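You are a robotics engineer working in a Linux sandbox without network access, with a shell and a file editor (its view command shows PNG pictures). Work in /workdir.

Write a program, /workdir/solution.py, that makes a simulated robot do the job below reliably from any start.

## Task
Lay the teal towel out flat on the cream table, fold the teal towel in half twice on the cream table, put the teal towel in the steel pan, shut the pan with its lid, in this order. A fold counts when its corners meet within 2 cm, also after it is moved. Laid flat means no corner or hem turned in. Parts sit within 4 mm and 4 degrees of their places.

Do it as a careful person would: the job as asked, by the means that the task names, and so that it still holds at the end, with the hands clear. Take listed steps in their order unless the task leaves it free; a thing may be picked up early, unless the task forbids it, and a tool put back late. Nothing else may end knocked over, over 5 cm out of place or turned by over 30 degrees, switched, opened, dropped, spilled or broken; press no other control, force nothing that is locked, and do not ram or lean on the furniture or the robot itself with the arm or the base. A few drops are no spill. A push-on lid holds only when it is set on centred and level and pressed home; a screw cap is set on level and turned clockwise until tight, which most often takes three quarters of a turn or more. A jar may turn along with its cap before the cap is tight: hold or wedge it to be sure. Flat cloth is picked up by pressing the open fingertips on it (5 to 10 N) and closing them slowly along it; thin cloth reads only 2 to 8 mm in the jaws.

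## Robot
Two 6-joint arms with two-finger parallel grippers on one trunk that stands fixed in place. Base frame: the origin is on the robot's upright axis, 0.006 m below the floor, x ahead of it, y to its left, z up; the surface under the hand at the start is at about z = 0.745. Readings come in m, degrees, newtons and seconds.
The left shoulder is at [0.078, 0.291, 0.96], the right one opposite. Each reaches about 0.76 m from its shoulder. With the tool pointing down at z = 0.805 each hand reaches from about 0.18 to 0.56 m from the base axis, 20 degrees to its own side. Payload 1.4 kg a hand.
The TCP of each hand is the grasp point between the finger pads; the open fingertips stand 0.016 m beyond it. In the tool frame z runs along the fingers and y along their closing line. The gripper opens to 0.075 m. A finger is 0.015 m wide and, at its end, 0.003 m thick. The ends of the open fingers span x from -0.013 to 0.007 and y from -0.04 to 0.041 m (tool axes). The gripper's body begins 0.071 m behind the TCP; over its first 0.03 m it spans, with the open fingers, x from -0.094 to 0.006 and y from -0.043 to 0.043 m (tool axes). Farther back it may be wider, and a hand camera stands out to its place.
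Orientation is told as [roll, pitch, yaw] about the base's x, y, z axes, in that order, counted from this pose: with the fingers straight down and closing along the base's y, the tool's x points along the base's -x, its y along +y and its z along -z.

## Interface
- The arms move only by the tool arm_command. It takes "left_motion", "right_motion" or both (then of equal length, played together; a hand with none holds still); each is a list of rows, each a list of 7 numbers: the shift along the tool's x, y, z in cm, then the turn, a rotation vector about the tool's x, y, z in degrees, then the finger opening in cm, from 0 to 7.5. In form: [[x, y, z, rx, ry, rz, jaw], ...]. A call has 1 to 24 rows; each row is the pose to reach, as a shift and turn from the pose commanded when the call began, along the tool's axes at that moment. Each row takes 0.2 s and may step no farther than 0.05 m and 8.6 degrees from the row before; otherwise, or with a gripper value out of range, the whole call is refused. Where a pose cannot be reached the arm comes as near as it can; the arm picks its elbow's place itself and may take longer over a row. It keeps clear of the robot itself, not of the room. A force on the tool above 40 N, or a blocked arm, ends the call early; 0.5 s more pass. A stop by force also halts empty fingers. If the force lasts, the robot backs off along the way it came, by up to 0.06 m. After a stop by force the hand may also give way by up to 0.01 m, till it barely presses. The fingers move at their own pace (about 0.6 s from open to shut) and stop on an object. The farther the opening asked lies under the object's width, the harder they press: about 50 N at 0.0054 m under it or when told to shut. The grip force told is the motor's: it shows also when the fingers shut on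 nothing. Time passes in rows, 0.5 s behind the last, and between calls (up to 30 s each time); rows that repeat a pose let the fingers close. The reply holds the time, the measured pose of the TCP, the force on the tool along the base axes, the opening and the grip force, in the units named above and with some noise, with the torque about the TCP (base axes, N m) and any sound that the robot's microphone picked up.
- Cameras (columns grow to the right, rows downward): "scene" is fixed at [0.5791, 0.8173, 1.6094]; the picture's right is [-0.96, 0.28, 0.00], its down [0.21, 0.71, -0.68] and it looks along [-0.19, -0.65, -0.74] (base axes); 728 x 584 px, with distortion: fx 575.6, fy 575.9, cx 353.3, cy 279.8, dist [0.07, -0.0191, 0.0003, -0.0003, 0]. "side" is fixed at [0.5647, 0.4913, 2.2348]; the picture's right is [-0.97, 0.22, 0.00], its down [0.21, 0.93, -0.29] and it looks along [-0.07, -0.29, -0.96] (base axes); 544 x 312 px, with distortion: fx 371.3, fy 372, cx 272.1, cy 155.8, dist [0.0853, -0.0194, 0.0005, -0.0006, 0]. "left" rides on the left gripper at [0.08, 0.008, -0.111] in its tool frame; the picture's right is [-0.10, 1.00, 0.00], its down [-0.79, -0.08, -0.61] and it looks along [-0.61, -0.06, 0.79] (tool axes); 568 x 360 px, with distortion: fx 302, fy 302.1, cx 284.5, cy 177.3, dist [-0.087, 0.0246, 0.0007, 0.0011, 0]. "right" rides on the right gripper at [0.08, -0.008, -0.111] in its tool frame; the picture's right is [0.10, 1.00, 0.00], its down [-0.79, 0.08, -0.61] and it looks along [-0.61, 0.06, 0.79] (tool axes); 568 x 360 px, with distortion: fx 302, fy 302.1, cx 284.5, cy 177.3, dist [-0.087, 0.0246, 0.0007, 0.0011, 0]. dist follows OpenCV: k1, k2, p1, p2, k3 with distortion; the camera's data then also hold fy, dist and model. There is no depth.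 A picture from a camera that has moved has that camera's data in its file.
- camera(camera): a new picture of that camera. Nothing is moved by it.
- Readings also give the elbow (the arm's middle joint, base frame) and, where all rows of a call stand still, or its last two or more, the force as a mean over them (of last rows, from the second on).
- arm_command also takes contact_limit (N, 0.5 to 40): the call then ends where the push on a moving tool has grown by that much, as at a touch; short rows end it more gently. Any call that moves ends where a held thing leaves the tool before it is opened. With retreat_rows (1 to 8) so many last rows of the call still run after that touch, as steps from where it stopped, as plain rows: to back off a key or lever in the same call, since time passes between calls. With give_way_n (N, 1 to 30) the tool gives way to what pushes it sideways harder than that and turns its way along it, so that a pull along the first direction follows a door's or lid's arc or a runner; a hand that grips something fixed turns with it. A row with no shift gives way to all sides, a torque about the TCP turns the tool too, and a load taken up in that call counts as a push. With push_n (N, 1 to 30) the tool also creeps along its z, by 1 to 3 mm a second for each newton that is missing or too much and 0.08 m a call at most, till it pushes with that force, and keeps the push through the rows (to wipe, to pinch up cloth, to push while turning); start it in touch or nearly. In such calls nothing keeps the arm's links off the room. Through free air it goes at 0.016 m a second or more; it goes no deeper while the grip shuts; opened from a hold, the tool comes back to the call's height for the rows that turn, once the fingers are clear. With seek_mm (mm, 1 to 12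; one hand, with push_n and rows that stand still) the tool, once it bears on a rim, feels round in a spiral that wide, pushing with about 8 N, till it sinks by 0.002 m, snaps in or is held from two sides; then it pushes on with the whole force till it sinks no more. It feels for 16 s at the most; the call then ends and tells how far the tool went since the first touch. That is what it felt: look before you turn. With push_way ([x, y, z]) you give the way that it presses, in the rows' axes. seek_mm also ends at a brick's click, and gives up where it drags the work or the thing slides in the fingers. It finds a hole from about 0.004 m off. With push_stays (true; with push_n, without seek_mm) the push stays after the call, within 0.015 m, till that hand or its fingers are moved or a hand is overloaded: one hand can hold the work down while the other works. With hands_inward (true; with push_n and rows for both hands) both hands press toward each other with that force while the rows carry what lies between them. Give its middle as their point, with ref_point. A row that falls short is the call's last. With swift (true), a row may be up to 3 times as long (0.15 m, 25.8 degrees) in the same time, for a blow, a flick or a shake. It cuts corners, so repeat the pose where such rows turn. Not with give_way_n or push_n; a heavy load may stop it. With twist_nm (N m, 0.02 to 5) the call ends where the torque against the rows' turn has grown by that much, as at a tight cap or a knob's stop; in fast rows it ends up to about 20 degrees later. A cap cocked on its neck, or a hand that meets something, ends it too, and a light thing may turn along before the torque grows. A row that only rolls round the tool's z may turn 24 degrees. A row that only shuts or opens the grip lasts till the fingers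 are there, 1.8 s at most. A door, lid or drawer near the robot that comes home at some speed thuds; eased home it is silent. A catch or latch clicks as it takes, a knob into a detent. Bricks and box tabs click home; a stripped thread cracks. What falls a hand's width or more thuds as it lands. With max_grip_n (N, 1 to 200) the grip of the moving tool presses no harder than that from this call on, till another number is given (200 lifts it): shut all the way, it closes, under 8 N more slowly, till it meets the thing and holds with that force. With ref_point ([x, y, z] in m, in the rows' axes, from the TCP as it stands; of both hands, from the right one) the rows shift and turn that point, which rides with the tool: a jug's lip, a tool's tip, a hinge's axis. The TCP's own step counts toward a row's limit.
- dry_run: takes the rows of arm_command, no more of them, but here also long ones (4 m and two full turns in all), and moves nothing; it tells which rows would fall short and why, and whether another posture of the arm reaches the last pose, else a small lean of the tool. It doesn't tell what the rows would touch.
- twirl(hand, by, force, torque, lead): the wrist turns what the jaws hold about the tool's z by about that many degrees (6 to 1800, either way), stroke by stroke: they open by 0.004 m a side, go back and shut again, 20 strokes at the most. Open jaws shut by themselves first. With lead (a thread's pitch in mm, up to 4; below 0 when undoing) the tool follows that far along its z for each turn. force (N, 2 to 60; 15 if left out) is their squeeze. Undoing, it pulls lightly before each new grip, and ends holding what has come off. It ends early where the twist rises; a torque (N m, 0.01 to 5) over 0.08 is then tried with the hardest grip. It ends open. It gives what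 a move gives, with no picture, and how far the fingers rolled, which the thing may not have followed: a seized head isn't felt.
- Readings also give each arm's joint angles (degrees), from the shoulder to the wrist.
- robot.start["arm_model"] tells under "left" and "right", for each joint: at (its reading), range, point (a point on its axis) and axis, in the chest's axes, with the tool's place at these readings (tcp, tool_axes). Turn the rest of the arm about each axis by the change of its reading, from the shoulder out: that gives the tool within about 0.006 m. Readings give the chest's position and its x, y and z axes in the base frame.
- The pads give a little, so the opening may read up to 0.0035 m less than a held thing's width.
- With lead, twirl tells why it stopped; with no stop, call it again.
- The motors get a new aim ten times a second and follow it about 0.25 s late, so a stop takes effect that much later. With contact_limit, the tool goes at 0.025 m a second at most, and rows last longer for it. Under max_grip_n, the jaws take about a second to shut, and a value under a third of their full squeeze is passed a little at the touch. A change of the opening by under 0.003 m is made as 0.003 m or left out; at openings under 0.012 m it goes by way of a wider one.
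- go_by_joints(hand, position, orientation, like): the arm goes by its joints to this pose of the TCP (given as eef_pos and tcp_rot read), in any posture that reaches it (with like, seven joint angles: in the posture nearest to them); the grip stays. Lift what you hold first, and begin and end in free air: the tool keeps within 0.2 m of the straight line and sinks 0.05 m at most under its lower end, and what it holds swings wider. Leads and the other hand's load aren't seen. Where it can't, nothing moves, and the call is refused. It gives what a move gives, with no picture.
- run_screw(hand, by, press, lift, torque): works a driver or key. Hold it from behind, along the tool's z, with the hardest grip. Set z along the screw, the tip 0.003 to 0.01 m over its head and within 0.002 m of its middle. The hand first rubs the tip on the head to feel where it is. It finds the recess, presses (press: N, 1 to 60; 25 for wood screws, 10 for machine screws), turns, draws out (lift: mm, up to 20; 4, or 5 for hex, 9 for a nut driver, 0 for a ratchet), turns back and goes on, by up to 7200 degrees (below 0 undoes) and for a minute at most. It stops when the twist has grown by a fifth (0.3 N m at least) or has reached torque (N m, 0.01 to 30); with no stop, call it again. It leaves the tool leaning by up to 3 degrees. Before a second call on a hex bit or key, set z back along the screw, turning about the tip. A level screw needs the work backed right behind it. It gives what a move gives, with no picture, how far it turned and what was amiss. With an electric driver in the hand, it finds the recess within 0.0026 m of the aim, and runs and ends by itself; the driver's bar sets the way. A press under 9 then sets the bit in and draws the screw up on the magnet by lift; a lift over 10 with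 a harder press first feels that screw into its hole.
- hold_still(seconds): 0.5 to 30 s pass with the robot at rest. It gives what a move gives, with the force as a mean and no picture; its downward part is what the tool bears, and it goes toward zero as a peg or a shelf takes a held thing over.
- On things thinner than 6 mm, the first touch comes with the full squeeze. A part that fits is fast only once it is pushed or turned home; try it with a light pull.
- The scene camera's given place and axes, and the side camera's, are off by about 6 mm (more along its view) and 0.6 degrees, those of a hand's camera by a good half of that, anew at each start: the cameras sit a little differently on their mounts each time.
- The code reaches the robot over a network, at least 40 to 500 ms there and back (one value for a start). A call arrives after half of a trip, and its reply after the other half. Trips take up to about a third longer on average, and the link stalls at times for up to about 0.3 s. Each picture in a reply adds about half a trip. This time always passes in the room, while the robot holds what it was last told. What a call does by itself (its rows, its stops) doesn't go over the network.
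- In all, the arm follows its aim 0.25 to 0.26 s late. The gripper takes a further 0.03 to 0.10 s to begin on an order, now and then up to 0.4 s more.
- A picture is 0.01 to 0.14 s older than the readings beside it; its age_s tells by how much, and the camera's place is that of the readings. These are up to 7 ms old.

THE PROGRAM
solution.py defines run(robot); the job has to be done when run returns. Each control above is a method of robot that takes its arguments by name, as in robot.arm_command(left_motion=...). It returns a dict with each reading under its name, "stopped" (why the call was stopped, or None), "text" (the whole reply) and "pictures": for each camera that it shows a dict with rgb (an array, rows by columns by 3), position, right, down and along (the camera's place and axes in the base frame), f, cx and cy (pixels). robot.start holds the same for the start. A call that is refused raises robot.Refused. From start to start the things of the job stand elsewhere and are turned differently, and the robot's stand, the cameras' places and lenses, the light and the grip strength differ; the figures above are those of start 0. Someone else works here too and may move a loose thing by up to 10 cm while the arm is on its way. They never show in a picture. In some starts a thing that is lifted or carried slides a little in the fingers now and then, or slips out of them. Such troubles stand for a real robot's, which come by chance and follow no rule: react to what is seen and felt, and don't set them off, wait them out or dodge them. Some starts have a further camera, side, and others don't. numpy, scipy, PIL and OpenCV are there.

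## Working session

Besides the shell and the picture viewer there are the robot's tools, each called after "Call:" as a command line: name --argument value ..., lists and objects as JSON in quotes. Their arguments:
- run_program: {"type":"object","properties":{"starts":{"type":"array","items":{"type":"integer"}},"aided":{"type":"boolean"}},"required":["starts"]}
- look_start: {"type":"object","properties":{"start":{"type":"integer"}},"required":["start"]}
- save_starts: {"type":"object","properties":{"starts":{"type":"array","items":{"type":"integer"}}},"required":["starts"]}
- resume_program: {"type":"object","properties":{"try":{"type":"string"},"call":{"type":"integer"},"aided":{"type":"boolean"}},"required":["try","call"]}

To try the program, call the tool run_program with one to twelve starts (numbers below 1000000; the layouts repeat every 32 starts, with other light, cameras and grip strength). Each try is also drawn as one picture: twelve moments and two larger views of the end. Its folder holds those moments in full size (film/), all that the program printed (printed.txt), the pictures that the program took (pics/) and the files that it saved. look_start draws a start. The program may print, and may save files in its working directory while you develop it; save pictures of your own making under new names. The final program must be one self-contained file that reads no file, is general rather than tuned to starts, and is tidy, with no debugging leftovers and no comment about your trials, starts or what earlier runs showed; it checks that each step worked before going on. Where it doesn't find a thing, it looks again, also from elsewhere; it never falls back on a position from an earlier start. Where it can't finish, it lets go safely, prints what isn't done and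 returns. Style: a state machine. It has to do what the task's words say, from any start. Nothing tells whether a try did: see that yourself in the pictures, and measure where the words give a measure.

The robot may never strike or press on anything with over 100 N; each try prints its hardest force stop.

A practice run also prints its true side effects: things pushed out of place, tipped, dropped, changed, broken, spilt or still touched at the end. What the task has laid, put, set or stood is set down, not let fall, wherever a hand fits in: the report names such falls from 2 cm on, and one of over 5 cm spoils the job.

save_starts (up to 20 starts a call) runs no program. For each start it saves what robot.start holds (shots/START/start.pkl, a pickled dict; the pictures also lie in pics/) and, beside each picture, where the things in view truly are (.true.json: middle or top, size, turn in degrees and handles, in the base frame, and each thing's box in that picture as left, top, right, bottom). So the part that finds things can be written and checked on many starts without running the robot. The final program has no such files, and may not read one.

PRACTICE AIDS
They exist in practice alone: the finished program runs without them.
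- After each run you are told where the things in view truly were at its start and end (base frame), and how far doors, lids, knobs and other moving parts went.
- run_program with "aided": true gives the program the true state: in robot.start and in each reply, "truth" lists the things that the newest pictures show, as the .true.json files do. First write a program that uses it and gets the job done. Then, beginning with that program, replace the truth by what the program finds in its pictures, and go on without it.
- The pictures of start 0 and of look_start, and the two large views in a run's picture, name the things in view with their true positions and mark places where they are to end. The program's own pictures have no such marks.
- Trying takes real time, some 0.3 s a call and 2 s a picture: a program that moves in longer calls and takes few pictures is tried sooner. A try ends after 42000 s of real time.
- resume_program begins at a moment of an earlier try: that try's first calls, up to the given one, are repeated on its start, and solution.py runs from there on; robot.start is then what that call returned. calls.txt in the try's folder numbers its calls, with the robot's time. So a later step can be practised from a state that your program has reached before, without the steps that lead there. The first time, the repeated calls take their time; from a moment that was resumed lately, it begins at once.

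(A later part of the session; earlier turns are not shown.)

```bash
cd /workdir; cat dev/exp_b3.py; cat dev/harness.py; cat dev/job.py; cat dev/build.sh
```

```text
Job.MOST_VISITS=100
import json as _json
_rng=np.random.default_rng()
pick=lambda *v:v[_rng.integers(len(v))]
def _rel(w):
    c=true_corners()-UP*JOB.scene.table_z;c=c[JOB.order];d=c[:,:2]-c[1:3,:2].mean(0)
    return [mm(np.c_[d@leftward(w),-d@w,c[:,2]]),mm(length(d[:,None]-d).max())]
def close_look(self,corner,out,pitch):
    mount=self.body.calibration.mount('right');sight=unit(np.array([0.008,0,FINGERTIP])-mount.p)
    axes=tool_axes(bearing(-out),(pitch-30)*DEG);pose=Pose(at_height(corner,self.scene.table_z+.012)-axes@(mount.p+.225*sight),axes)
    with suppress(StepFailed): self.body.go_to('right',pose,JAW_OPEN)
    return self.body.look('right')
def lay_steps(centre,angle,X,E):
    way=heading(angle);d=heading(angle+20*DEG);a=angle+X['psi']*DEG;S=-.135
    return [(centre+d*s,h,a,t) for s,h,t in ((-.05,.32,0),(S,.235,0),(S+.055,.175,0),(.025,.09,E/2),(.085,X['h'],E))]
def plan_lay(self,pan,X):
    best=None
    for lean,E,q in itertools.product(range(-20,41,5),(20,10,30,0,40),(1,-1)):
        g=EndGrip('right',lean*DEG,0);sq=bearing(pan.p-SHOULDER['right'])-np.pi/2-X['psi']*DEG;a=sq+wrap(pan.yaw+q*np.pi/2-sq)
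        cost=abs(lean)+.7*abs(E-20)+abs(a-sq);steps=lay_steps(pan.p[:2],a,X,E);xy,h,aa,t=steps[-1]
        if (best is None or cost<best[0]) and self.hands.fits('right',tip_pose(at_height(xy,self.scene.table_z+h),g.axes(aa,t)),.04):
            with suppress(StepFailed):
                [self.body.reaching_pose('right',at_height(xy,self.scene.table_z+h),g.axes(aa,t)) for xy,h,aa,t in steps];best=(cost,g,steps,a)
    if best is None: raise StepFailed('no way')
    return best[1:]
def cycle(self,X,real):
    b,H,z=self.body,self.hands,self.scene.table_z;S=self.shape;u=-S.along;ang=bearing(u);corner=S.corners[1,-1];R=dict(X,real=real,n0=ROBOT.n,before=_rel(u))
    if real: pan=self.scene.find('pan');g2,steps,a=plan_lay(self,pan,X);centre=pan.p[:2]
    else: centre=self.site.p[:2]+[-.045,0];a=self.site.yaw-np.pi/2;steps=lay_steps(centre,a,X,20)
    FP=lambda g,edge,s:(finger_pose(at_height(edge-u*(-.012+s*(X['depth']+.012)),z),g.axes(ang,X['tilt']+s*(28-X['tilt'])),u,.075*(1-s)),.075*(1-s))
    g=next((g for g in [EndGrip('right',l*DEG,0) for l in (0,5,-5,10,-10,15,20)] if all(H.fits('right',FP(g,corner-leftward(u)*X['fc'],s)[0],.075) for s in (0,1))),None)
    if g is None: raise StepFailed('no grip')
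    if not real: g2=EndGrip('right',g.lean+X['lean']*DEG,0)
    o=H.hover('right',tip_pose(at_height(corner-leftward(u)*.02,z),g.axes(ang,0)),.012)
    corner=o.corner(u+leftward(u),corner);edge=o.edge(u,corner-leftward(u)*X['fc']);p=FP(g,edge,0)[0]
    push={'push_way':(-p.axes[2]).tolist(),'max_grip_n':X['sq']}
    b.go_to('right',p.shifted(UP*.04),.075);b.sink('right',p,.075,(.025,.016,.008,0.));b.play({'right':[(None,.075)]*4},push_n=6,**push)
    off=b.aimed_pose('right').p-p.p
    b.play({'right':[(q.shifted(off),j) for q,j in [FP(g,edge,s) for s in np.arange(1,9)/8]]},push_n=12,**push);ops=[b.opening('right')]
    H.ease_off('right',FP(g,edge,1)[0].p[2]+.025);ops+=[b.opening('right')]
    c=true_corners()[self.order]-b.tip('right');R['grip']=mm(np.c_[c[:,:2]@leftward(u),-c[:,:2]@u,c[:,2]])
    start=b.tip('right')[:2];ang=steps[0][2]+wrap(ang-steps[0][2]);s2=start+u*X['pre']
    H.carry_end(g,[(start,.025,ang,28)]+[(s2,.03,ang,28)]*(X['pre']>0)+[(s2-.02*u,.12,ang,22),(s2-.02*u,.3,ang,12),steps[0]],.5);b.look('right');w=heading(a);R['hang']=_rel(w);ops+=[b.opening('right')]
    H.carry_end(g2,steps,.5);R['down']=_rel(w);ops+=[b.opening('right')]
    pose=b.aimed_pose('right');v=heading(steps[0][2])
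    b.move({'right':[(pose.shifted(at_height(s*v,up)),.04) for s,up in ((0,0),(.012,0),(.024,.012),(.03,.06))]},.25)
    H.carry({'right':[b.tip('right')+UP*.04]});b.look('right')
    if real:
        picture=self.scene.view('right',pan.p,.4)
        for wall in SOLIDS['pan']: picture.hide_hull(pan.to_base(box_corners(wall+[[-.003],[.003]])))
        picture.towel&=~picture.hidden
    else: picture=self.scene.view('right',centre,.36)
    self.shape=S=Shape(self.outline([picture],2*CLOTH,True),a+np.pi/2)
    print('CYCLE',_json.dumps(dict(R,n=ROBOT.n,after=_rel(-S.along),ops=np.round(np.array(ops)*1000,1).tolist(),take=round(g.lean/DEG),put=round(g2.lean/DEG),end=steps[-1][3],size=mm(S.size),w=mm(S.widths),l=mm(S.lengths),rag=mm(S.raggedness),area=S.outline.area,dyaw=round((S.yaw-a)/DEG-90),off=mm([(S.centre-centre)@leftward(w),(S.centre-centre)@w]))))
    return _rel(w)[1]
def _stow(self):
    out=-self.shape.along;corner=self.shape.corners[1,-1];self.order=np.argsort(self.z4)
    self.body.travel({'left':rest_posture('left',30*DEG)})
    close_look(self,corner,out,58);print('CLOSE',ROBOT.n,*corner,bearing(out),Job.FOLDING_GRIP,_rel(out))
    N=pick(3,5,7)
    for k in range(N):
        X=dict(fc=pick(.02,.026,.032),tilt=pick(14,28),depth=pick(.026,.036,.046),psi=pick(12,22,32),pre=pick(0,.06),h=pick(.025,.04),lean=pick(0,15),sq=40)
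        gap=cycle(self,X,k==N-1)
        if gap>36 or min(self.shape.widths)<.1: break
    self.stowed=False;self.folds=0
    return State.INSPECT
Job.stow=_stow
_fa=Job.fold_again
def _fa2(self): Job.FOLDING_GRIP=pick(.034,.048);return _fa(self)
Job.fold_again=_fa2


# ======== development harness (not part of the final program)
import pickle as _pk, sys as _sys, time as _time, traceback as _tb
np.set_printoptions(precision=3, suppress=True, linewidth=220)
TRUTH = {}
class Logged:
    def __init__(s, robot):
        s.r = robot; s.start = robot.start; s.Refused = robot.Refused; s.n = 0; s.t = 0
        s.f = open('calls.pkl', 'wb'); s.keep('start', {}, robot.start)
    def keep(s, name, kw, r):
        for x in r.get('truth') or []: TRUTH[x['name'].split()[-1]] = x
        s.t = r.get('t', s.t)
        c = dict(r); c['pictures'] = {k: dict(v, rgb=cv2.imencode('.png', v['rgb'])[1]) for k, v in r.get('pictures', {}).items()}
        _pk.dump((name, kw, c), s.f); s.f.flush()
        if r.get('stopped') and 'as was asked' not in r['stopped'] and not ('push_n' in kw and 'left the tool' in r['stopped']): print('   STOP', s.n, r['stopped'].split(';')[0][11:100])
        for k in r:
            if any(w in k for w in ('sound', 'short', 'heard', 'note')): print('   NOTE', s.n, k, r[k])
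    def __getattr__(s, name):
        def call(**kw):
            s.n += 1; r = getattr(s.r, name)(**kw); s.keep(name, kw, r); return r
        return call
def logged(fn):
    def go(robot):
        global ROBOT
        out = _sys.stdout; _sys.stdout = open('log.txt', 'w', buffering=1); t0 = _time.time()
        try:
            ROBOT = Logged(robot); fn(ROBOT)
        except Exception:
            _tb.print_exc(file=_sys.stdout); out.write(_tb.format_exc()[-300:])
        finally:
            print('real', round(_time.time() - t0), 'cpu', round(_time.process_time())); _sys.stdout = out
    return go

# ======== job harness
import io as _io
JOB=None
def dbg(*a): print('    ',ROBOT.n,*[np.round(x,4).tolist() if isinstance(x,(np.ndarray,float)) else x for x in a])
def mm(v): return np.round(np.asarray(v,float)*1000).astype(int).tolist()
def true_corners(): return np.array(TRUTH['towel']['own_corners']) if 'towel' in TRUTH else np.zeros((4,3))
def truth_line():
    if 'towel' not in TRUTH: return ''
    c=true_corners()-UP*JOB.scene.table_z;d=length(c[:,None,:2]-c[None,:,:2])
    if d.max()<.08: JOB.z4=c[:,2];k=np.argsort(c[:,2]);return f"GAP {d.max()*1000:.0f} {mm(c[k]-np.r_[c[:,:2].mean(0),0])} at {mm(c[:,:2].mean(0))}"
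    if max(d[1,2],d[0,3])<.06: return f"gaps {mm((c[1]-c[2])*np.sign(c[1,2]-c[2,2]))} {mm((c[0]-c[3])*np.sign(c[0,2]-c[3,2]))} at {mm(c[[1,0]])}"
    return f"open {TRUTH['towel']['lies_open']} {mm(c)}"
def err(name,place):
    if name not in TRUTH: return f"{name} {mm(place.p)} {place.yaw/DEG:.1f}"
    T=TRUTH[name];c=np.array(T.get('centre') or T['top']);h={'lid':.02,'pan':.03,'table':0}[name]
    return f"{name} err {mm(place.to_base([0,0,h])-c)} {wrap(place.yaw/DEG-T['yaw']-90*(name=='table'),180):.1f}"
def dbg_lid(tag,place,share,guess): dbg(tag,err('lid',place),f"tilt {np.arccos(min(1,place.axes[2,2]))/DEG:.1f}/{TRUTH.get('lid',{}).get('tilt')} share {share:.2f} z {mm(place.p[2]-JOB.scene.table_z)} guess",err('lid',guess))
def dbg_shape(s): dbg('shape',mm(s.centre),f'yaw {s.yaw/DEG:.0f} area {s.outline.area:.3f}','size',mm(s.size),'w',mm(s.widths),'l',mm(s.lengths),'ang',[round(a/DEG) for a in s.angles.values()],'rag',mm(s.raggedness),'|',truth_line())
def dbg_end(tag,angle):
    if 'towel' not in TRUTH: return dbg(tag,JOB.body.opening('right'))
    ROBOT.camera(camera='right');c=true_corners()-UP*JOB.scene.table_z
    if tag=='up': JOB.order=np.argsort(JOB.z4)
    c=c[getattr(JOB,'order',np.arange(4))];w=heading(angle);d=c[:,:2]-c[:,:2].mean(0)
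    dbg(tag,f"o{JOB.body.opening('right')*1000:.1f} GAP {length(d[:,None]-d).max()*1000:.0f}",mm(np.c_[d@leftward(w),-d@w,c[:,2]]))
def dbg_final():
    if 'lid' in TRUTH: L,P=TRUTH['lid'],TRUTH['pan'];dbg('LID',mm(np.array(L['centre'])-P['centre']),wrap(L['yaw']-P['yaw'],180),'tilt',L['tilt'],truth_line())
class _P(_pk.Pickler):
    def persistent_id(s,o):
        if o is ROBOT: return 'ROBOT'
        if isinstance(o,type) and globals().get(o.__name__) is o and o.__module__==Job.__module__: return o.__name__
class _U(_pk.Unpickler):
    def persistent_load(s,k): return globals()[k]
def snapshot(job):
    import zlib
    for p in job.body.lenses.values(): p.rgb=p.hidden=None
    f=_io.BytesIO();o=job.shape and job.shape.outline
    if o: keep=o.grid,o.mask;o.grid=o.mask=None
    _P(f).dump(job)
    if o: o.grid,o.mask=keep
    with open('snaps.pkl','ab') as g: _pk.dump((ROBOT.n,zlib.compress(f.getvalue())),g)
def _wrap(name):
    fn=getattr(Job,name)
    def go(self):
        if name in globals().get('STOP_AT',()) or ROBOT.t>globals().get('MAX_T',1500): print(ROBOT.n,'stop at',name);snapshot(self);return State.DONE
        snapshot(self);print(ROBOT.n,f't{ROBOT.t:.0f}',name.upper(),[round(self.body.opening(h)*1000,1) for h in HANDS if self.body.jaw[h]<.002] or '')
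        try: nxt=fn(self)
        except StepFailed as e:
            print('   FAILED at',ROBOT.n,' < '.join(f'{f.name}:{f.lineno}' for f in _tb.extract_tb(e.__traceback__)[:0:-1]));raise
        if 'after' in globals(): nxt=after(self,name,nxt)
        if name=='calibrate': dbg(*[err(n,p) for n,p in self.scene.places.items()],err('table',self.scene.table))
        if name=='clear_site': dbg('site',mm(self.site.p[:2]),round(self.site.yaw/DEG),'lid gap',mm(outside(self.site,TOWEL_HALF,border(self.scene.places['lid'].p,self.scene.places['lid'].yaw,OUTER_HALF)).min()))
        if name in('grab','take_tail','take_flap','take_hem') and 'towel' in TRUTH:
            ROBOT.camera(camera='scene');dbg('held',*[(h[0],int(length(true_corners()-self.body.tip(h)).argmin()),mm(length(true_corners()-self.body.tip(h)).min())) for h in HANDS if self.body.holds(h)])
        return nxt
    setattr(Job,name,go)
_loc=Scene.locate
def _locate(self,name,pictures):
    old=self.places[name];ok=_loc(self,name,pictures);share=refine_place(pictures,name,self.places[name],(2,))[1];moved=length(old.p-self.places[name].p)
    if not ok or share<.7 or moved>.008 or pictures[0].name!='scene': dbg('locate',pictures[0].name,ok,f'{share:.2f} moved',mm(moved),err(name,self.places[name]))
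    return ok
Scene.locate=_locate
@logged
def run(robot):
    global JOB
    for s in State:
        if hasattr(Job,s.name.lower()): _wrap(s.name.lower())
    if 'SNAP' in globals():
        import zlib
        JOB=_U(_io.BytesIO(zlib.decompress(SNAP))).load();JOB.body.wait(.5)
        if 'tweak' in globals(): tweak(JOB)
    else: JOB=Job(robot)
    JOB.run()

def dbg_rel(tag,v,seat):
    if 'lid' not in TRUTH: return dbg(tag,v)
    ROBOT.camera(camera='right');L,P=TRUTH['lid'],TRUTH['pan'];d=np.array(L['centre'])-P['centre']
    dbg(tag,v,f"{mm(d@seat.axes)} {wrap(L['yaw']-P['yaw'],180):.0f} t{L['tilt']}")
#!/bin/bash
cd /workdir; cat src/*.py > solution.py
if [ -n "$1" ]; then cat dev/harness.py "$@" >> solution.py; fi
python3 -m py_compile solution.py && echo built
python3 /workdir/dev/undef.py
```

```bash
cd /workdir; cat src/70_cloth.py src/35_outline.py
```

```text
# ---------------------------------------------------------------- handling cloth

def finger_pose(point, axes, out, jaw):
    """The pose that has the tip of the finger on the side out at the point."""
    return tip_pose(point, axes).shifted(-axes[:, 1] * np.sign(axes[:2, 1] @ out) * (jaw / 2 + 0.003))


@dataclass
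class EndGrip:
    """A grip across the end of a folded towel. The left hand takes left ends, the right hand right ends."""
    hand: str
    lean: float
    from_corner: float

    TILT, DEPTH = 28, 0.032

    def axes(self, out_angle, tilt):
        """For an end that points that way; tilt (degrees) points the fingers into the towel."""
        return tool_axes(out_angle - SIDE[self.hand] * np.pi / 2, self.lean, -SIDE[self.hand] * tilt * DEG)

    def closing(self, edge, out, z):
        """The poses in which the fingers begin and finish closing."""
        return [finger_pose(at_height(edge + out * beyond, z), self.axes(bearing(out), self.TILT), out, jaw)
                for beyond, jaw in ((0.012, JAW_OPEN), (-self.DEPTH, 0.0))]


class Hands:
    """Pinching, carrying and letting go of cloth."""

    PINCH_JAW, HOVER, SQUEEZE = 0.045, 0.09, 40
    FIRM, THICK = 0.0022, 0.0068

    def __init__(self, body, scene):
        self.body, self.scene = body, scene
        self.corner_yaw = dict.fromkeys(HANDS, np.pi)  # each hand's yaw, from the way in which its corner points

    def fits(self, hand, pose, jaw):
        return (all(self.body.reaches(hand, pose.shifted(UP * rise)) for rise in (-0.015, 0.04))
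                and self.scene.gap_to_things(pose, jaw) > 0.006)

    def grip_pose(self, hand, spot, yaw, freedom=90):
        """A pose with both fingertips on the spot, as near to that yaw, or else to its opposite, as can be."""
        point = at_height(spot, self.scene.floor(spot))
        options = itertools.product((0, 180), range(-freedom, freedom + 1, 15), range(-32, 41, 4))
        for flip, swerve, lean in sorted(options, key=lambda o: 0.1 * o[0] + abs(o[1]) + 2.5 * abs(o[2])):
            pose = tip_pose(point, tool_axes(yaw + (flip + swerve) * DEG, lean * DEG))
            if self.fits(hand, pose, self.PINCH_JAW) and all(
                    self.body.has_room(hand, pose.shifted(-back * pose.axes[:, 2])) for back in (0, self.HOVER)):
                return pose
        raise StepFailed("a part of the towel is out of reach")

    def gets_at(self, hand, spot):
        point, yaw = at_height(spot, self.scene.floor(spot)), bearing(spot - SHOULDER[hand][:2])
        return any(self.fits(hand, tip_pose(point, tool_axes(yaw, lean * DEG)), self.PINCH_JAW) for lean in range(-32, 41, 8))

    def hover(self, hand, grip, height=CLOTH):
        """Bring the open hand over a grip, and see the towel from there."""
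        spot = grip.to_base(TIP)
        self.body.go_to(hand, grip.shifted(-self.HOVER * grip.axes[:, 2]), JAW_OPEN)
        return Outline([self.body.look(hand)], spot[2] + height - CLOTH / 2, spot, 0.3)

    def press(self, hand, grip, jaw, slide=np.zeros(3), force=8):
        """Press the open fingertips on the table, shut them slowly, and rise a little."""
        body = self.body
        push = {"push_way": (-grip.axes[2]).tolist(), "max_grip_n": self.SQUEEZE}
        body.go_to(hand, grip.shifted(UP * 0.04), jaw)
        body.sink(hand, grip, jaw, (0.025, 0.016, 0.008, 0.0))
        body.play({hand: [(None, jaw)] * 4}, push_n=force, **push)
        start = body.aimed_pose(hand)
        rows = [(start.shifted(share * slide), (1 - share) * jaw) for share in np.arange(1, 9) / 8]
        for _ in range(3):
            if body.play({hand: rows}, push_n=force + 6, **push):  # more, so that they don't ride up
                break
            rows = [(None, body.opening(hand) / 2), (None, 0.0), (None, 0.0)]
        self.ease_off(hand, grip.p[2] + slide[2] + 0.025)
        return body.opening(hand) > self.FIRM

    def ease_off(self, hand, z):
        """Rise from a press, which has moved the aim down by an unknown way."""
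        body = self.body
        goal = Pose(at_height(body.pose(hand).p, z), body.aimed_pose(hand).axes)
        body.aim[hand] = Pose(at_height(body.aim[hand].p, body.read_pose(hand).p[2] - 0.015), body.aim[hand].axes)
        for _ in range(3):
            body.move({hand: [(goal, 0.0)]}, 0.4)
            if body.pose(hand).p[2] > z - 0.008:
                break

    def carrying_pose(self, hand, point, yaw, tip_over):
        """As near to that yaw as the wrist turns, and higher than the point if a thing is in the way."""
        radial = bearing(point - SHOULDER[hand])
        axes = turn(tip_over) @ tool_axes(radial + np.clip(wrap(yaw - radial), -100 * DEG, 100 * DEG))
        for rise in np.arange(0, 0.1, 0.01):
            pose = self.body.reaching_pose(hand, point + UP * rise, axes)
            if self.scene.gap_to_things(pose, 0.05) > 0.008:
                break
        return pose

    def carry(self, ways, speed=0.7, yaws=None, tipping=None):
        """Take the fingertips through points, turning each hand to its yaw by the end.

        The hands are upright, unless tipping gives a rotation vector for each point.
        """
        body, paths = self.body, {}
        for hand, way in ways.items():
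            points = refined(np.vstack([body.aimed_pose(hand).to_base(TIP), way]))
            tips = np.zeros_like(points) if tipping is None else refined(np.vstack([np.zeros(3), tipping]))
            radial = bearing(points[[0, -1]] - SHOULDER[hand])
            ends = np.array([body.yaw(hand), body.yaw(hand) if yaws is None else yaws[hand]])
            turning = np.linspace(*(radial + wrap(ends - radial)), len(points) + 1)[1:]
            paths[hand] = [self.carrying_pose(hand, *step) for step in zip(points, turning, tips)]
        self.guide(paths, speed)

    def carry_end(self, grip, steps, speed):
        """Take a gripped end through steps of (place, height, way in which the end points, tilt in degrees)."""
        rows = refined(np.array([np.r_[xy, self.scene.table_z + height, angle, tilt] for xy, height, angle, tilt in steps]))
        self.guide({grip.hand: [self.body.reaching_pose(grip.hand, row[:3], grip.axes(*row[3:])) for row in rows]}, speed)

    def guide(self, paths, speed):
        """Go through poses without losing what is held."""
        held = [hand for hand in HANDS if self.body.holds(hand)]
        done = self.body.move({hand: [(pose, None) for pose in paths[hand]] for hand in paths}, speed)
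        if not all(self.body.holds(hand) for hand in held):
            raise StepFailed("something slipped out of the fingers")
        if not done:
            raise StepFailed("an arm was held up")

    def tighten(self, most):
        """Part the hands until the towel between them holds them back; gives the span that keeps it just taut."""
        body = self.body
        while True:
            aimed = body.aimed_pose("left").to_base(TIP) - body.aimed_pose("right").to_base(TIP)
            span = length(body.tip("left") - body.tip("right"))
            if length(aimed) > min(most, span + 0.02):
                return span + 0.008
            parted = body.play({hand: [(body.aimed_pose(hand).shifted(SIDE[hand] * 0.007 * unit(aimed)), None)] for hand in HANDS})
            if not parted or not all(map(body.holds, HANDS)):
                raise StepFailed("the towel slipped")

    def let_go(self, aways, jaw=0.05):
        """Open these hands and take each away by its shift."""
        body = self.body
        body.move({hand: [(None, jaw / 2), (None, jaw), (body.aimed_pose(hand).shifted(away / 3), jaw)]
                   for hand, away in aways.items()}, 0.4)
        self.carry({hand: [body.tip(hand) + away * 2 / 3] for hand, away in aways.items()})

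    def put_down(self, strokes, first_jaw=0.0, last_jaw=PINCH_JAW):
        """Lower the fingertips onto the cloth, open them there while each hand makes its stroke, and rise."""
        body, paths = self.body, {}
        for hand, stroke in strokes.items():
            pose = body.aimed_pose(hand)
            sunk = self.scene.floor(body.tip(hand)) - 0.003 - pose.to_base(TIP)[2]
            paths[hand] = [(pose, None)]
            for share in np.linspace(0, 1, 7):
                step, jaw = pose.shifted(at_height(share * stroke, sunk)), np.interp(share, (0, 0.7), (first_jaw, last_jaw))
                paths[hand].append((step if self.scene.gap_to_things(step, jaw) > 0.003 else paths[hand][-1][0], jaw))
        body.play(paths, 0.4)
        body.move({hand: [(path[-1][0].shifted(UP * rise), None) for rise in (0.02, 0.1)] for hand, path in paths.items()}, 0.6)

    def pinch_spot(self, hand, spot):
        grip = self.grip_pose(hand, spot, bearing(spot - SHOULDER[hand][:2]))
        self.hover(hand, grip)
        if not self.press(hand, grip, self.PINCH_JAW):
            raise StepFailed("the fingers didn't get hold of the towel")

    def pinch_tip(self, hand, tip, out):
        """Pinch a corner that sticks out, looking again from just above it; gives the corner as last seen."""
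        for inset, twist in ((0.04, 0), (0.047, 0), (0.04, 45), (0.045, 90)):
            for _ in range(3):
                seen = tip
                tip, out = self.hover(hand, self.grip_pose(hand, tip - out * inset, bearing(-out))).tip(out, tip)
                if length(tip - seen) < 0.02:
                    break
            if self.press(hand, self.grip_pose(hand, tip - out * inset, bearing(-out) + twist * DEG), self.PINCH_JAW):
                self.corner_yaw[hand] = self.body.yaw(hand) - bearing(out)
                return tip, out
        raise StepFailed("the fingers didn't get hold of a corner")

    def pinch_lone_tip(self, hand, tip, out):
        """As pinch_tip; if other layers come with the corner, draw it out from under them and pinch it anew."""
        tip, out = self.pinch_tip(hand, tip, out)
        if self.body.opening(hand) > self.THICK:
            self.put_down({hand: 0.03 * out}, 0.03)
            tip, out = self.hover(hand, self.grip_pose(hand, tip - 0.02 * out, bearing(-out))).tip(out, tip)
            self.smooth({hand: tip - 0.014 * out}, {hand: 0.05 * out})
            self.pinch_tip(hand, tip + 0.03 * out, out)

    def pinch_middle(self, hand, near, far):
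        """Pinch the hem halfway between two corners."""
        along = unit(far - near)
        out = SIDE[hand] * leftward(along)
        for inset in (0.017, 0.022):
            outline = self.hover(hand, self.grip_pose(hand, (near + far) / 2 - inset * out, bearing(-out), 0))
            near, far = outline.corner(out - along, near), outline.corner(out + along, far)
            spot = outline.edge(out, (near + far) / 2) - inset * out
            if self.press(hand, self.grip_pose(hand, spot, bearing(-out), 0), self.PINCH_JAW):
                return
        raise StepFailed("the fingers didn't get hold of a hem")

    def smooth(self, spots, strokes):
        """Set the fingertips on these spots of the towel and draw them along."""
        for hand, spot in spots.items():
            grip = self.grip_pose(hand, spot, bearing(spot - SHOULDER[hand][:2]))
            self.body.go_to(hand, grip.shifted(UP * 0.04), 0.01)
        self.put_down(strokes, 0.01, 0.01)

    def take_end(self, grip, corner, out, layers):
        """Close the fingers across an end near its open corner, one under all layers and one on top."""
        inward = SIDE[grip.hand] * leftward(out)
        spot = corner + inward * grip.from_corner
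        upright = tip_pose(at_height(spot, self.scene.table_z), grip.axes(bearing(out), 0))
        outline = self.hover(grip.hand, upright, layers * CLOTH)
        corner = outline.corner(out - inward, corner)
        edge = outline.edge(out, corner + inward * grip.from_corner)
        start, end = grip.closing(edge, out, self.scene.table_z)
        if not self.press(grip.hand, start, JAW_OPEN, end.p - start.p, 6):
            raise StepFailed("the fingers didn't get hold of the towel's end")
        return corner, edge


# ---------------------------------------------------------------- finding the towel

CLOTH = 0.005


class Outline:
    """Where the towel covers a level plane, as some pictures show it."""

    CELL = 0.002

    def __init__(self, pictures, z, centre, reach, whole=False):
        self.grid = plan_grid(centre, 0, reach, self.CELL)
        teal = bare = np.zeros(self.grid.shape[:2], bool)
        for picture in pictures:
            pixels = picture.project(at_height(self.grid, z))
            covered = sample(picture.towel, pixels) > 0.5
            teal = teal | covered
            bare = bare | (~covered & (sample(cv2.dilate(picture.hidden, disc(4)), pixels, 1.0) == 0))
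        teal &= ~bare
        labels, _ = ndimage.label(cv2.dilate(teal.astype(np.uint8), disc(3)))
        sizes = np.bincount(labels[teal], minlength=labels.max() + 1)
        self.mask = teal & (sizes[labels] >= max(60, sizes.max() * whole))
        self.cells = self.grid[self.mask]
        self.rim = self.grid[self.mask & ndimage.binary_dilation(bare & ~ndimage.binary_fill_holes(self.mask))]
        self.cut_off = self.grid[self.mask & ndimage.binary_dilation(~teal & ~bare, iterations=2)]
        self.area = len(self.cells) * self.CELL ** 2
        if len(self.rim) < 10:
            raise StepFailed("the towel wasn't seen")

    def around(self, point, radius):
        return self.cells[length(self.cells - point[:2]) < radius]

    def corner(self, out, near=None, radius=0.06):
        """The point that sticks out farthest that way."""
        cells = self.cells if near is None else self.around(near, radius)
        if len(cells) < 40:
            raise StepFailed("the towel isn't where it was expected")
        reach = cells @ unit(out)
        return cells[reach > reach.max() - 0.003].mean(axis=0) + 0.002 * unit(out)

    def tip(self, out, near=None, radius=0.07):
        """A corner, and the way in which it points."""
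        for _ in range(2):
            near, radius = self.corner(out, near, radius), 0.045
            out = unit(near - self.around(near, radius).mean(axis=0))
        return near, out

    def angle_at(self, corner, radius=0.04):
        return 2 * len(self.around(corner, radius)) * (self.CELL / radius) ** 2

    def edge(self, out, near):
        """Where the towel ends, going that way through a point."""
        aside, ahead = ((self.cells - near) @ np.column_stack([leftward(out), out])).T
        ahead = ahead[(np.abs(aside) < 0.01) & (np.abs(ahead) < 0.06)]
        if len(ahead) < 20:
            raise StepFailed("the towel isn't where it was expected")
        return near + out * np.sort(ahead)[-5]


class Shape:
    """An outline taken as a rectangle. Its corners go by (1 far or -1 near, 1 left or -1 right)."""

    def __init__(self, outline, yaw):
        self.outline = outline
        centre, size, angle = cv2.minAreaRect((1000 * outline.cells).astype(np.float32))
        self.centre, self.size = np.array(centre) / 1000, np.sort(size) / 1000
        self.yaw = yaw + wrap((angle + 90 * (size[0] > size[1])) * DEG - yaw, np.pi)
        self.across, self.along = heading(self.yaw), leftward(heading(self.yaw))
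        self.corners = {(i, j): outline.corner(i * self.across + j * self.along)
                        for i, j in ((1, 1), (-1, 1), (-1, -1), (1, -1))}
        self.angles = {key: outline.angle_at(corner) for key, corner in self.corners.items()}
        ring = np.array(list(self.corners.values()))
        following = np.roll(ring, -1, axis=0)
        self.widths, self.lengths = length(following - ring).reshape(2, 2).T
        self.raggedness = np.percentile(segment_distance(outline.rim[:, None], ring, following).min(axis=1), 99)

    def is_neat(self, folds):
        """Whether this is the towel lying flat, after so many folds. Only the far corners are then its own."""
        widths, lengths, area = (((0.278, 0.32), (0.425, 0.475), 0.124), ((0.115, 0.165), (0.42, 0.475), 0.06),
                                 ((0.115, 0.175), (0.19, 0.25), 0.029))[folds]
        own = [angle for (side, _), angle in self.angles.items() if side == 1 or not folds]
        return (widths[0] < min(self.widths) and self.size[0] < widths[1] and self.outline.area > area
                and lengths[0] < min(self.lengths) and self.size[1] < lengths[1]
                and max(own) < 122 * DEG and self.raggedness < (0.025 if folds else 0.018))

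    def open_hem(self, tried):
        """The long side (1 far, -1 near) that lies best spread out, with both its corners free; None if neither.

        A side counts as worse for each time that it has been tried.
        """
        def flaw(side):
            span = length(self.corners[side, 1] - self.corners[side, -1])
            return max(abs(span - 0.44) / 0.05, *(abs(self.angles[side, j] - 92 * DEG) / (36 * DEG) for j in (1, -1)))

        sides = [side for side in (-1, 1) if flaw(side) < 1 and tried.count(side) < 3 and self.outline.area > 0.085]
        return min(sides, key=lambda side: flaw(side) + 0.4 * tried.count(side), default=None)


def hem_contrast(picture, z, start, end):
    """How clearly a hem that lies on other cloth shows, roughly along this line."""
    cloth = np.where(cv2.erode(picture.towel, disc(2)) > 0, picture.grey, np.float32(np.nan))
    share, across = np.linspace(0, 1, 50)[:, None, None], leftward(unit(end - start))
    best = 0.0
    for slant in np.arange(-0.03, 0.031, 0.002):
        aside = np.arange(-0.04, 0.04, 0.001)[:, None] + slant * (share - 0.5)
        strip = sample(cloth, picture.project(at_height(start + share * (end - start) + aside * across, z)), np.nan)
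        dips = np.nan_to_num(np.clip(strip[:, :-6] + strip[:, 6:] - 2 * strip[:, 3:-3], -0.25, 0.25))
        best = max(best, dips.mean(axis=0).max())
    return best
```

```bash
cd /workdir; cat src/00_head.py src/50_body.py src/60_world.py
```

```text
"""Spread a towel, fold it twice, lay it in a pan and shut the pan with its lid.

The job is a state machine (class Job, at the end). Every state looks before it acts, and the
state after it checks the result. Lengths are in metres, in the base frame; angles are in
radians unless a name or a comment says degrees.
"""
import itertools
from collections import Counter
from contextlib import suppress
from dataclasses import dataclass
from enum import Enum, auto
from functools import cached_property

import cv2
import numpy as np
from scipy import ndimage
from scipy.optimize import least_squares
from scipy.spatial.transform import Rotation

HANDS = ("left", "right")
OTHER = {"left": "right", "right": "left"}
SIDE = {"left": 1.0, "right": -1.0}
DEG = np.pi / 180
UP = np.array([0.0, 0.0, 1.0])


# ---------------------------------------------------------------- moving the arms

class StepFailed(Exception):
    """A step didn't work; the state machine looks again and retries."""


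# The joints after the swing, for an arm that is drawn in and looks ahead.
WATCHING = np.array([-35, 115, 62, 0, 0]) * DEG


def tool_axes(yaw, lean=0.0, tilt=0.0):
    """Fingers down and closing across the heading yaw; lean points them ahead, tilt to the left."""
    return turn(UP * yaw) @ turn([tilt, 0.0, 0.0]) @ turn([0.0, -lean, 0.0]) @ TOOL_DOWN


def rest_posture(hand, swing):
    """The arm drawn in, its hand high, swung outward by that angle."""
    return np.array([SIDE[hand] * swing, -8 * DEG, 102 * DEG, 80 * DEG, 0.0, 0.0])


def tip_pose(point, axes):
    """The pose that has the middle of the fingertips at the point."""
    return Pose(np.asarray(point, float) - axes @ TIP, axes)


def arms_gap(postures):
    return ball_gap(*(arm_balls(hand, postures[hand]) for hand in HANDS))


class Body:
    """The robot's controls, in true poses: the calibration is applied both ways."""

    ROW_SHIFT, ROW_TURN, ROWS_A_CALL = 0.047, 8.2 * DEG, 24
    LAG_SHIFT, LAG_TURN = 0.004, 0.6 * DEG
    EMPTY = 0.0012

    def __init__(self, robot):
        self.robot = robot
        self.readings = robot.start
        self.aim = {hand: self.read_pose(hand) for hand in HANDS}
        self.jaw = {hand: min(self.opening(hand), JAW_OPEN) for hand in HANDS}
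        self.rest_joints = {hand: list(robot.start[hand + "_joint angles"]) for hand in HANDS}
        self.lenses = {name: Picture(name, robot.start["pictures"][name]) for name in HANDS + ("scene",)}
        self.calibration = Calibration({hand: self.aim[hand].inverse() @ self.lenses[hand].told for hand in HANDS})

    def read_pose(self, hand):
        spin = Rotation.from_euler("xyz", self.readings[hand + "_tcp_rot"], degrees=True).as_matrix()
        return Pose(np.array(self.readings[hand + "_eef_pos"], float), spin @ TOOL_DOWN)

    def opening(self, hand):
        return float(self.readings[hand + "_opening"])

    def holds(self, hand):
        return self.jaw[hand] < self.EMPTY < self.opening(hand)

    def pose(self, hand):
        return self.calibration.true_pose(hand, posture_for(hand, self.read_pose(hand)))

    def tip(self, hand):
        return self.pose(hand).to_base(TIP)

    def yaw(self, hand):
        """The yaw that the hand would have if it were stood upright."""
        axes = self.aimed_pose(hand).axes
        lean = np.cross(axes[:, 2], -UP)
        return bearing(-turn(unit(lean) * np.arccos(np.clip(-axes[2, 2], -1, 1))) @ axes[:, 0])

    def posture(self, hand):
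        return posture_for(hand, self.pose(hand))

    def aimed_pose(self, hand):
        return self.calibration.true_pose(hand, posture_for(hand, self.aim[hand]))

    def aimed_posture(self, hand):
        return posture_for(hand, self.aimed_pose(hand))

    def reaches(self, hand, pose, margin=3 * DEG):
        """Within the joints' ranges and clear of the robot's trunk and of the arm's own links."""
        posture = self.calibration.read_posture(hand, pose)
        if slack(posture) < margin:
            return False
        balls = arm_balls(hand, posture + self.calibration.joint_errors[hand])
        own, upper = balls[:len(HAND_BALLS)], balls[len(HAND_BALLS):len(HAND_BALLS) + 6]
        return min(box_gap(own[:, :3], own[:, 3], DECK), box_gap(balls[:, :3], balls[:, 3], MAST),
                   ball_gap(own, upper)) > 0.012

    def has_room(self, hand, pose):
        """Clear of the other arm, unless that one is free to make way."""
        other = OTHER[hand]
        return not self.holds(other) or arms_gap({hand: posture_for(hand, pose), other: self.aimed_posture(other)}) > 0.02

    def reaching_pose(self, hand, point, axes):
        """The fingertips at the point, the hand tipped away from its shoulder no more than it needs to get there."""
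        hinge = unit(np.cross(point - SHOULDER[hand], UP))
        for angle in sorted(np.arange(-39, 106, 3) * DEG, key=abs):
            pose = tip_pose(point, turn(angle * hinge) @ axes)
            if self.reaches(hand, pose):
                return pose
        raise StepFailed("a place is out of reach")

    def as_read(self, hand, pose):
        """What to ask of the robot for a true pose."""
        posture = self.calibration.read_posture(hand, pose)
        if slack(np.r_[posture[:5], 0.0]) < 0:
            posture = self.calibration.read_posture(hand, self.reaching_pose(hand, pose.to_base(TIP), pose.axes))
        return forward(hand, np.clip(posture, POSTURE_LOW, POSTURE_HIGH))[0]

    def look(self, name):
        picture = Picture(name, self.robot.camera(camera=name)["pictures"][name])
        if name in HANDS:
            picture.posture = posture_for(name, picture.told @ self.calibration.mounts[name].inverse())
        picture.camera = self.calibration.camera(picture)
        for hand in HANDS:
            if hand != name:
                picture.hide_balls(arm_balls(hand, self.posture(hand)))
            picture.hide_fingers(self.pose(hand), self.opening(hand))
        for box in (DECK, MAST):
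            picture.hide_hull(box_corners(box, 12))
        return picture

    def move(self, paths, speed=1.0, **options):
        """As play, for paths that end in free air, where the readings show what the aim truly is."""
        done = self.play(paths, speed, **options)
        for hand in paths:
            read, aim = self.read_pose(hand), self.aim[hand]
            shift, twist = aim.p - read.p, turn_vector(read.axes.T @ aim.axes)
            self.aim[hand] = Pose(read.p + unit(shift) * min(length(shift), self.LAG_SHIFT),
                                  read.axes @ turn(unit(twist) * min(length(twist), self.LAG_TURN)))
        return done

    def play(self, paths, speed=1.0, **options):
        """Go through lists of (pose, jaw) for each hand; None keeps either. False if stopped on the way."""
        rows = {hand: [(self.aim[hand], self.jaw[hand])] for hand in paths}
        for leg in zip(*paths.values()):
            ends, count = {}, 1
            for hand, (pose, jaw) in zip(paths, leg):
                start, start_jaw = rows[hand][-1]
                end = start if pose is None else self.as_read(hand, pose)
                ends[hand] = (start, end, start_jaw, start_jaw if jaw is None else jaw)
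                count = max(count, int(np.ceil(length(end.p - start.p) / (self.ROW_SHIFT * speed))),
                            int(np.ceil(length(turn_vector(start.axes.T @ end.axes)) / (self.ROW_TURN * speed ** 0.5))))
            for hand, (start, end, start_jaw, end_jaw) in ends.items():
                rows[hand] += [(start.towards(end, share), start_jaw + share * (end_jaw - start_jaw))
                               for share in np.arange(1, count + 1) / count]
        total = len(next(iter(rows.values())))
        return all(self.send({hand: rows[hand][first:first + self.ROWS_A_CALL] for hand in rows}, options)
                   for first in range(1, total, self.ROWS_A_CALL))

    def send(self, rows, options):
        motions = {}
        for hand in rows:
            back = self.aim[hand].inverse()
            motions[hand + "_motion"] = [
                np.r_[100 * (back @ pose).p, turn_vector((back @ pose).axes) / DEG, np.clip(100 * jaw, 0, 7.5)].tolist()
                for pose, jaw in rows[hand]]
        try:
            self.readings = self.robot.arm_command(**motions, **options)
        except self.robot.Refused as refusal:
            raise StepFailed(f"a move was refused: {refusal}") from refusal
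        stopped = self.readings["stopped"] or "out of reach" in self.readings["text"]
        for hand in rows:
            if stopped:
                self.take_up_aim(hand, [(self.aim[hand], self.jaw[hand])] + rows[hand])
            else:
                self.aim[hand], self.jaw[hand] = rows[hand][-1]
        return not stopped

    def take_up_aim(self, hand, rows):
        """After a stop the aim lies on the rows' line, as far along as the tool got."""
        read = self.read_pose(hand)
        passed = [(a.towards(b, share), jaw) for (a, _), (b, jaw) in zip(rows, rows[1:]) for share in np.linspace(0, 1, 21)]
        pose, self.jaw[hand] = min(
            passed, key=lambda row: length(row[0].p - read.p) + 0.05 * np.linalg.norm(row[0].axes - read.axes))
        self.aim[hand] = read if "measured" in self.readings["text"] or length(pose.p - read.p) > 0.008 else pose

    def sink(self, hand, pose, jaw, heights=(0.03, 0.018, 0.008, 0.0), **options):
        """Come down to a pose step by step, each step making up for what the last one missed sideways."""
        offset = np.zeros(3)
        for index, height in enumerate(heights):
            if not self.play({hand: [(pose.shifted(offset + UP * height), jaw)]}, 0.25 if index else 0.7, **options):
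                raise StepFailed("a hand was held up on its way down")
            offset = np.clip(offset + 0.8 * at_height(pose.p - self.pose(hand).p, 0.0), -0.012, 0.012)

    def wait(self, seconds):
        self.readings = self.robot.hold_still(seconds=seconds)

    def route(self, goals):
        """Postures on the way to these, joint by joint; None if the robot would be in its own way."""
        now = {hand: self.aimed_posture(hand) for hand in HANDS}
        count = max(1, int(np.ceil(max(np.abs(goals[hand] - now[hand]).max() for hand in goals) / (14 * DEG))))
        steps = [{hand: now[hand] + share * (goals[hand] - now[hand]) for hand in goals}
                 for share in np.arange(1, count + 1) / count]
        return steps if all(arms_gap({**now, **step}) > min(0.01, arms_gap(now) - 0.002) for step in steps) else None

    def travel(self, goals, jaw=None, speed=1.0):
        """Go through free air to a posture for each hand, and make sure of getting there."""
        steps = self.route(goals)
        if steps is None:
            for hand in itertools.filterfalse(self.holds, HANDS):
                self.follow(self.route({hand: rest_posture(hand, 10 * DEG)}) or [], None, speed)
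            steps = self.route(goals)
        if steps is None or not self.follow(steps, jaw, speed):
            raise StepFailed("an arm was held up on its way")
        for _ in range(3):
            astray = [hand for hand in goals if length(self.pose(hand).p - forward(hand, goals[hand])[0].p) > 0.012]
            if not astray:
                return
            self.follow([{hand: goals[hand] for hand in astray}], jaw, speed)
        raise StepFailed("a hand didn't reach its place")

    def go_to(self, hand, pose, jaw=None):
        self.travel({hand: posture_for(hand, self.reaching_pose(hand, pose.to_base(TIP), pose.axes))}, jaw)

    def draw_in(self, hand):
        """Bring an empty hand to rest, if need be by the robot's own way."""
        posture = rest_posture(hand, 15 * DEG)
        try:
            self.travel({hand: posture}, JAW_OPEN)
        except StepFailed:
            pose = forward(hand, posture)[0]
            with suppress(self.robot.Refused):
                self.readings = self.robot.go_by_joints(
                    hand=hand, position=pose.p.tolist(), like=self.rest_joints[hand],
                    orientation=Rotation.from_matrix(pose.axes @ TOOL_DOWN).as_euler("xyz", degrees=True).tolist())
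                self.aim[hand] = self.read_pose(hand)

    def follow(self, steps, jaw, speed):
        paths = {}
        for hand in steps[0] if steps else ():
            floor = min(self.aimed_pose(hand).p[2], forward(hand, steps[-1][hand])[0].p[2])
            poses = [forward(hand, step[hand])[0] for step in steps]
            paths[hand] = [(pose.shifted(UP * max(0.0, floor - pose.p[2])), jaw) for pose in poses]
        return not paths or self.move(paths, speed)


# ---------------------------------------------------------------- what is known of the table

class Scene:
    """The table, the lid and the pan, and the looks that keep their places up to date."""

    SURE, LIKELY = 0.7, 0.5

    def __init__(self, body):
        self.body = body
        self.table_z = 0.74
        self.places = {}
        self.table = None

    def clear_view(self, points):
        """Draw the arms in so that the scene camera sees these points."""
        camera = self.body.lenses["scene"].told.p
        goals = {}
        for hand in HANDS:
            def cost(swing):
                balls = arm_balls(hand, rest_posture(hand, swing))
                gaps = segment_distance(balls[:, None, :3], points[None], camera) - balls[:, 3:]
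                return np.mean(gaps.min(axis=0) < 0.02) + 0.03 * abs(swing - 15 * DEG)

            goals[hand] = rest_posture(hand, min(np.arange(-30, 121, 15) * DEG, key=cost))
        self.body.travel(goals, JAW_OPEN)

    def viewpoints(self, hand, target, distances):
        """Free postures from which the hand's camera has the target between the open fingertips."""
        mount = self.body.calibration.mount(hand)
        sight = unit(np.array([0.008, 0, FINGERTIP]) - mount.p)
        found = []
        for yaw, ahead, aside, distance in itertools.product(np.arange(-140, 141, 20), (-24, -12, 0, 12, 24),
                                                             (-24, -12, 0, 12, 24), distances):
            axes = turn([aside * DEG, -ahead * DEG, 0]) @ tool_axes(yaw * DEG)
            pose = Pose(target - axes @ (mount.p + distance * sight), axes)
            if pose.p[2] > self.table_z + 0.13 and pose.p[0] < 0.62 and self.body.reaches(hand, pose, 7 * DEG):
                found.append(posture_for(hand, pose))
        return found

    def view(self, hand, target, distance):
        """A picture of a place on the table, from as steeply above it as the hand gets."""
        body, target = self.body, at_height(target, self.table_z)
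        options = [q for q in self.viewpoints(hand, target, (distance, 1.25 * distance))
                   if arms_gap({hand: q, OTHER[hand]: body.posture(OTHER[hand])}) > 0.05]

        def cost(posture):
            sight = (forward(hand, posture)[0] @ body.calibration.mount(hand)).p - target
            return length(unit(sight)[:2]) + length(sight) + 0.12 * length(posture - body.posture(hand))

        if options:
            body.travel({hand: min(options, key=cost)}, JAW_OPEN)
        return body.look(hand)

    def gap_to_things(self, pose, jaw, names=("lid", "pan")):
        """How far a hand at this pose is from the lid and from the pan."""
        balls = np.vstack([HAND_BALLS[:2] + [0, side * jaw / 2, 0, -0.004] for side in (1, -1)] + [HAND_BALLS[2:]])
        return min(box_gap(self.places[name].from_base(pose.to_base(balls[:, :3])), balls[:, 3], box)
                   for name in names for box in SOLIDS[name])

    def floor(self, spot):
        """The height of what a towel lies on there."""
        return self.table_z + SOLIDS["lid"][0, 1, 2] * (outside(self.places["lid"], OUTER_HALF, spot) < 0)

    def tour(self, hand, targets):
        """Pictures of each target from postures as unlike as can be."""
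        chosen = []
        away = rest_posture(OTHER[hand], 70 * DEG)
        for target, count in targets:
            options = [q for q in self.viewpoints(hand, target, (0.36, 0.46, 0.6))
                       if arms_gap({hand: q, OTHER[hand]: away}) > 0.04]
            for _ in range(count if options else 0):
                chosen.append(max(options, key=lambda q: min([length((q - c) * [1, 1, 1, 1, 1.5, 1]) for c in chosen] + [2])
                                  - 3 * length(forward(hand, q)[0].p - target)))
        pictures = []
        while chosen:
            chosen.sort(key=lambda q: -np.abs(q - self.body.posture(hand)).max())
            self.body.travel({hand: chosen.pop(), OTHER[hand]: away}, JAW_OPEN)
            pictures.append(self.body.look(hand))
        return pictures

    def search(self):
        """Find the lid and the pan roughly, anywhere on the table."""
        area = at_height(plan_grid((0.42, 0), 0, 0.6, 0.1)[:, 3:10].reshape(-1, 2), self.table_z)
        self.clear_view(area)
        found = {}
        pictures = [self.body.look("scene")]
        for swing in (-35, 0, 35, 70, None):
            for picture, name in itertools.product(pictures, FRAMES):
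                score, place = search_frame(picture, name, self.table_z,
                                            avoid=found["lid"][1] if name == "pan" and "lid" in found else None)
                if score > found.get(name, (0.45,))[0]:
                    found[name] = (score, place)
            if swing is None or len(found) == 2 and min(score for score, _ in found.values()) > 0.55:
                break
            self.body.travel({hand: rest_posture(hand, swing * DEG) for hand in HANDS})
            pictures = [self.body.look(hand) for hand in HANDS]
        if len(found) < 2:
            raise StepFailed("the lid or the pan wasn't found")
        self.places = {name: place for name, (_, place) in found.items()}

    def calibrate(self):
        """Look at the lid and the pan with every camera, and fit one true frame to it all."""
        self.search()
        pictures = [self.body.look("scene")]
        for hand in HANDS:
            near, far = sorted((place.p for place in self.places.values()), key=lambda p: length(p - SHOULDER[hand]))
            pictures += self.tour(hand, [(far, 3), (near, 4)])
        self.fit_to(pictures)
        self.table = find_table(pictures, self.places)

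    def fit_to(self, pictures):
        """First by the lid, which is hard to mistake, then by both things."""
        fixes, misfits = [], []
        for names, doubt in ((["lid"], 8), (FRAMES, 4), (FRAMES, 1.5)):
            known = {fix.picture.name for fix in fixes} | {"scene"}
            for name in FRAMES:
                self.places[name], _ = refine_place(pictures[:1], name, self.places[name])
            fixes = [fix_camera(picture, name, self.places[name], doubt if picture.name in known else 8)
                     for picture in pictures for name in names
                     if picture.name == "scene" or length(picture.project(self.places[name].p) - picture.middle) < 150]
            fixes = [fix for fix in fixes if fix]
            if fixes:
                self.places, misfits = self.body.calibration.fit(fixes, self.places, pictures)
        self.table_z = self.places["lid"].p[2]
        agreeing = Counter(fix.picture.name for fix, misfit in zip(fixes, misfits) if misfit < 5)
        if min(agreeing[hand] for hand in HANDS) < 2:
            raise StepFailed("the cameras don't agree")

    def nearer_hand(self, point):
        return min(HANDS, key=lambda hand: length((point[:2] - SHOULDER[hand][:2])))

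    def locate(self, name, pictures):
        """Bring a thing's place up to date; False if the pictures don't show it near its last place."""
        known = self.places[name]
        place, share = refine_place(pictures, name, known)
        if share < self.SURE or length(place.p - known.p) > 0.01:
            other = next(self.places[key] for key in FRAMES if key != name)
            for picture in pictures:
                _, rough = search_frame(picture, name, self.table_z, known.p, 0.36, avoid=other)
                if rough is not None:
                    anew, agreeing = refine_place(pictures, name, rough, (9, 5, 3))
                    if agreeing > share + 0.1:
                        place, share = anew, agreeing
        if share > self.LIKELY:
            self.places[name] = place
        return share > self.LIKELY

    def has_moved(self, name):
        """Whether the scene camera shows a thing at another place than its last."""
        known = self.places[name]
        self.locate(name, [self.body.look("scene")])
        if length(self.places[name].p - known.p) < 0.015 and abs(wrap(self.places[name].yaw - known.yaw, np.pi)) < 4 * DEG:
            self.places[name] = known
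        return self.places[name] is not known

    def find(self, name):
        """Look at a thing from close by and, if it isn't there, search for it."""
        for distance in (0.4, 0.55, 0.45):
            centre = self.places[name].p
            if self.locate(name, [self.view(self.nearer_hand(centre), centre, distance)]):
                return self.places[name]
            if distance > 0.5:
                self.search()
        raise StepFailed(f"the {name} wasn't found")

    def survey(self, pictures, height, centre):
        """The towel's outline, with further looks at the parts that these pictures don't show."""
        for _ in range(4):
            outline = Outline(pictures, self.table_z + height, centre, 0.65, whole=True)
            if len(outline.cut_off) < 12:
                break
            spot = outline.cut_off[length(outline.cut_off - outline.cells.mean(axis=0)).argmax()]
            pictures = pictures + [self.view(self.nearer_hand(spot), spot, 0.38)]
        return outline

    def overview(self, centre):
        """A picture of the table with the arms out of the way; things that were moved are found anew."""
        around = plan_grid(centre, 0, 0.28, 0.07).reshape(-1, 2)
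        rims = [border(place.p, place.yaw, OUTER_HALF)[::5] for place in self.places.values()]
        self.clear_view(at_height(np.vstack([around] + rims), self.table_z))
        picture = self.body.look("scene")
        for name in FRAMES:
            if not self.locate(name, [picture]):
                centre = self.places[name].p
                self.locate(name, [self.view(self.nearer_hand(centre), centre, 0.45)])
        for wall in SOLIDS["pan"]:
            picture.hide_hull(self.places["pan"].to_base(box_corners(wall)))
        return picture
```

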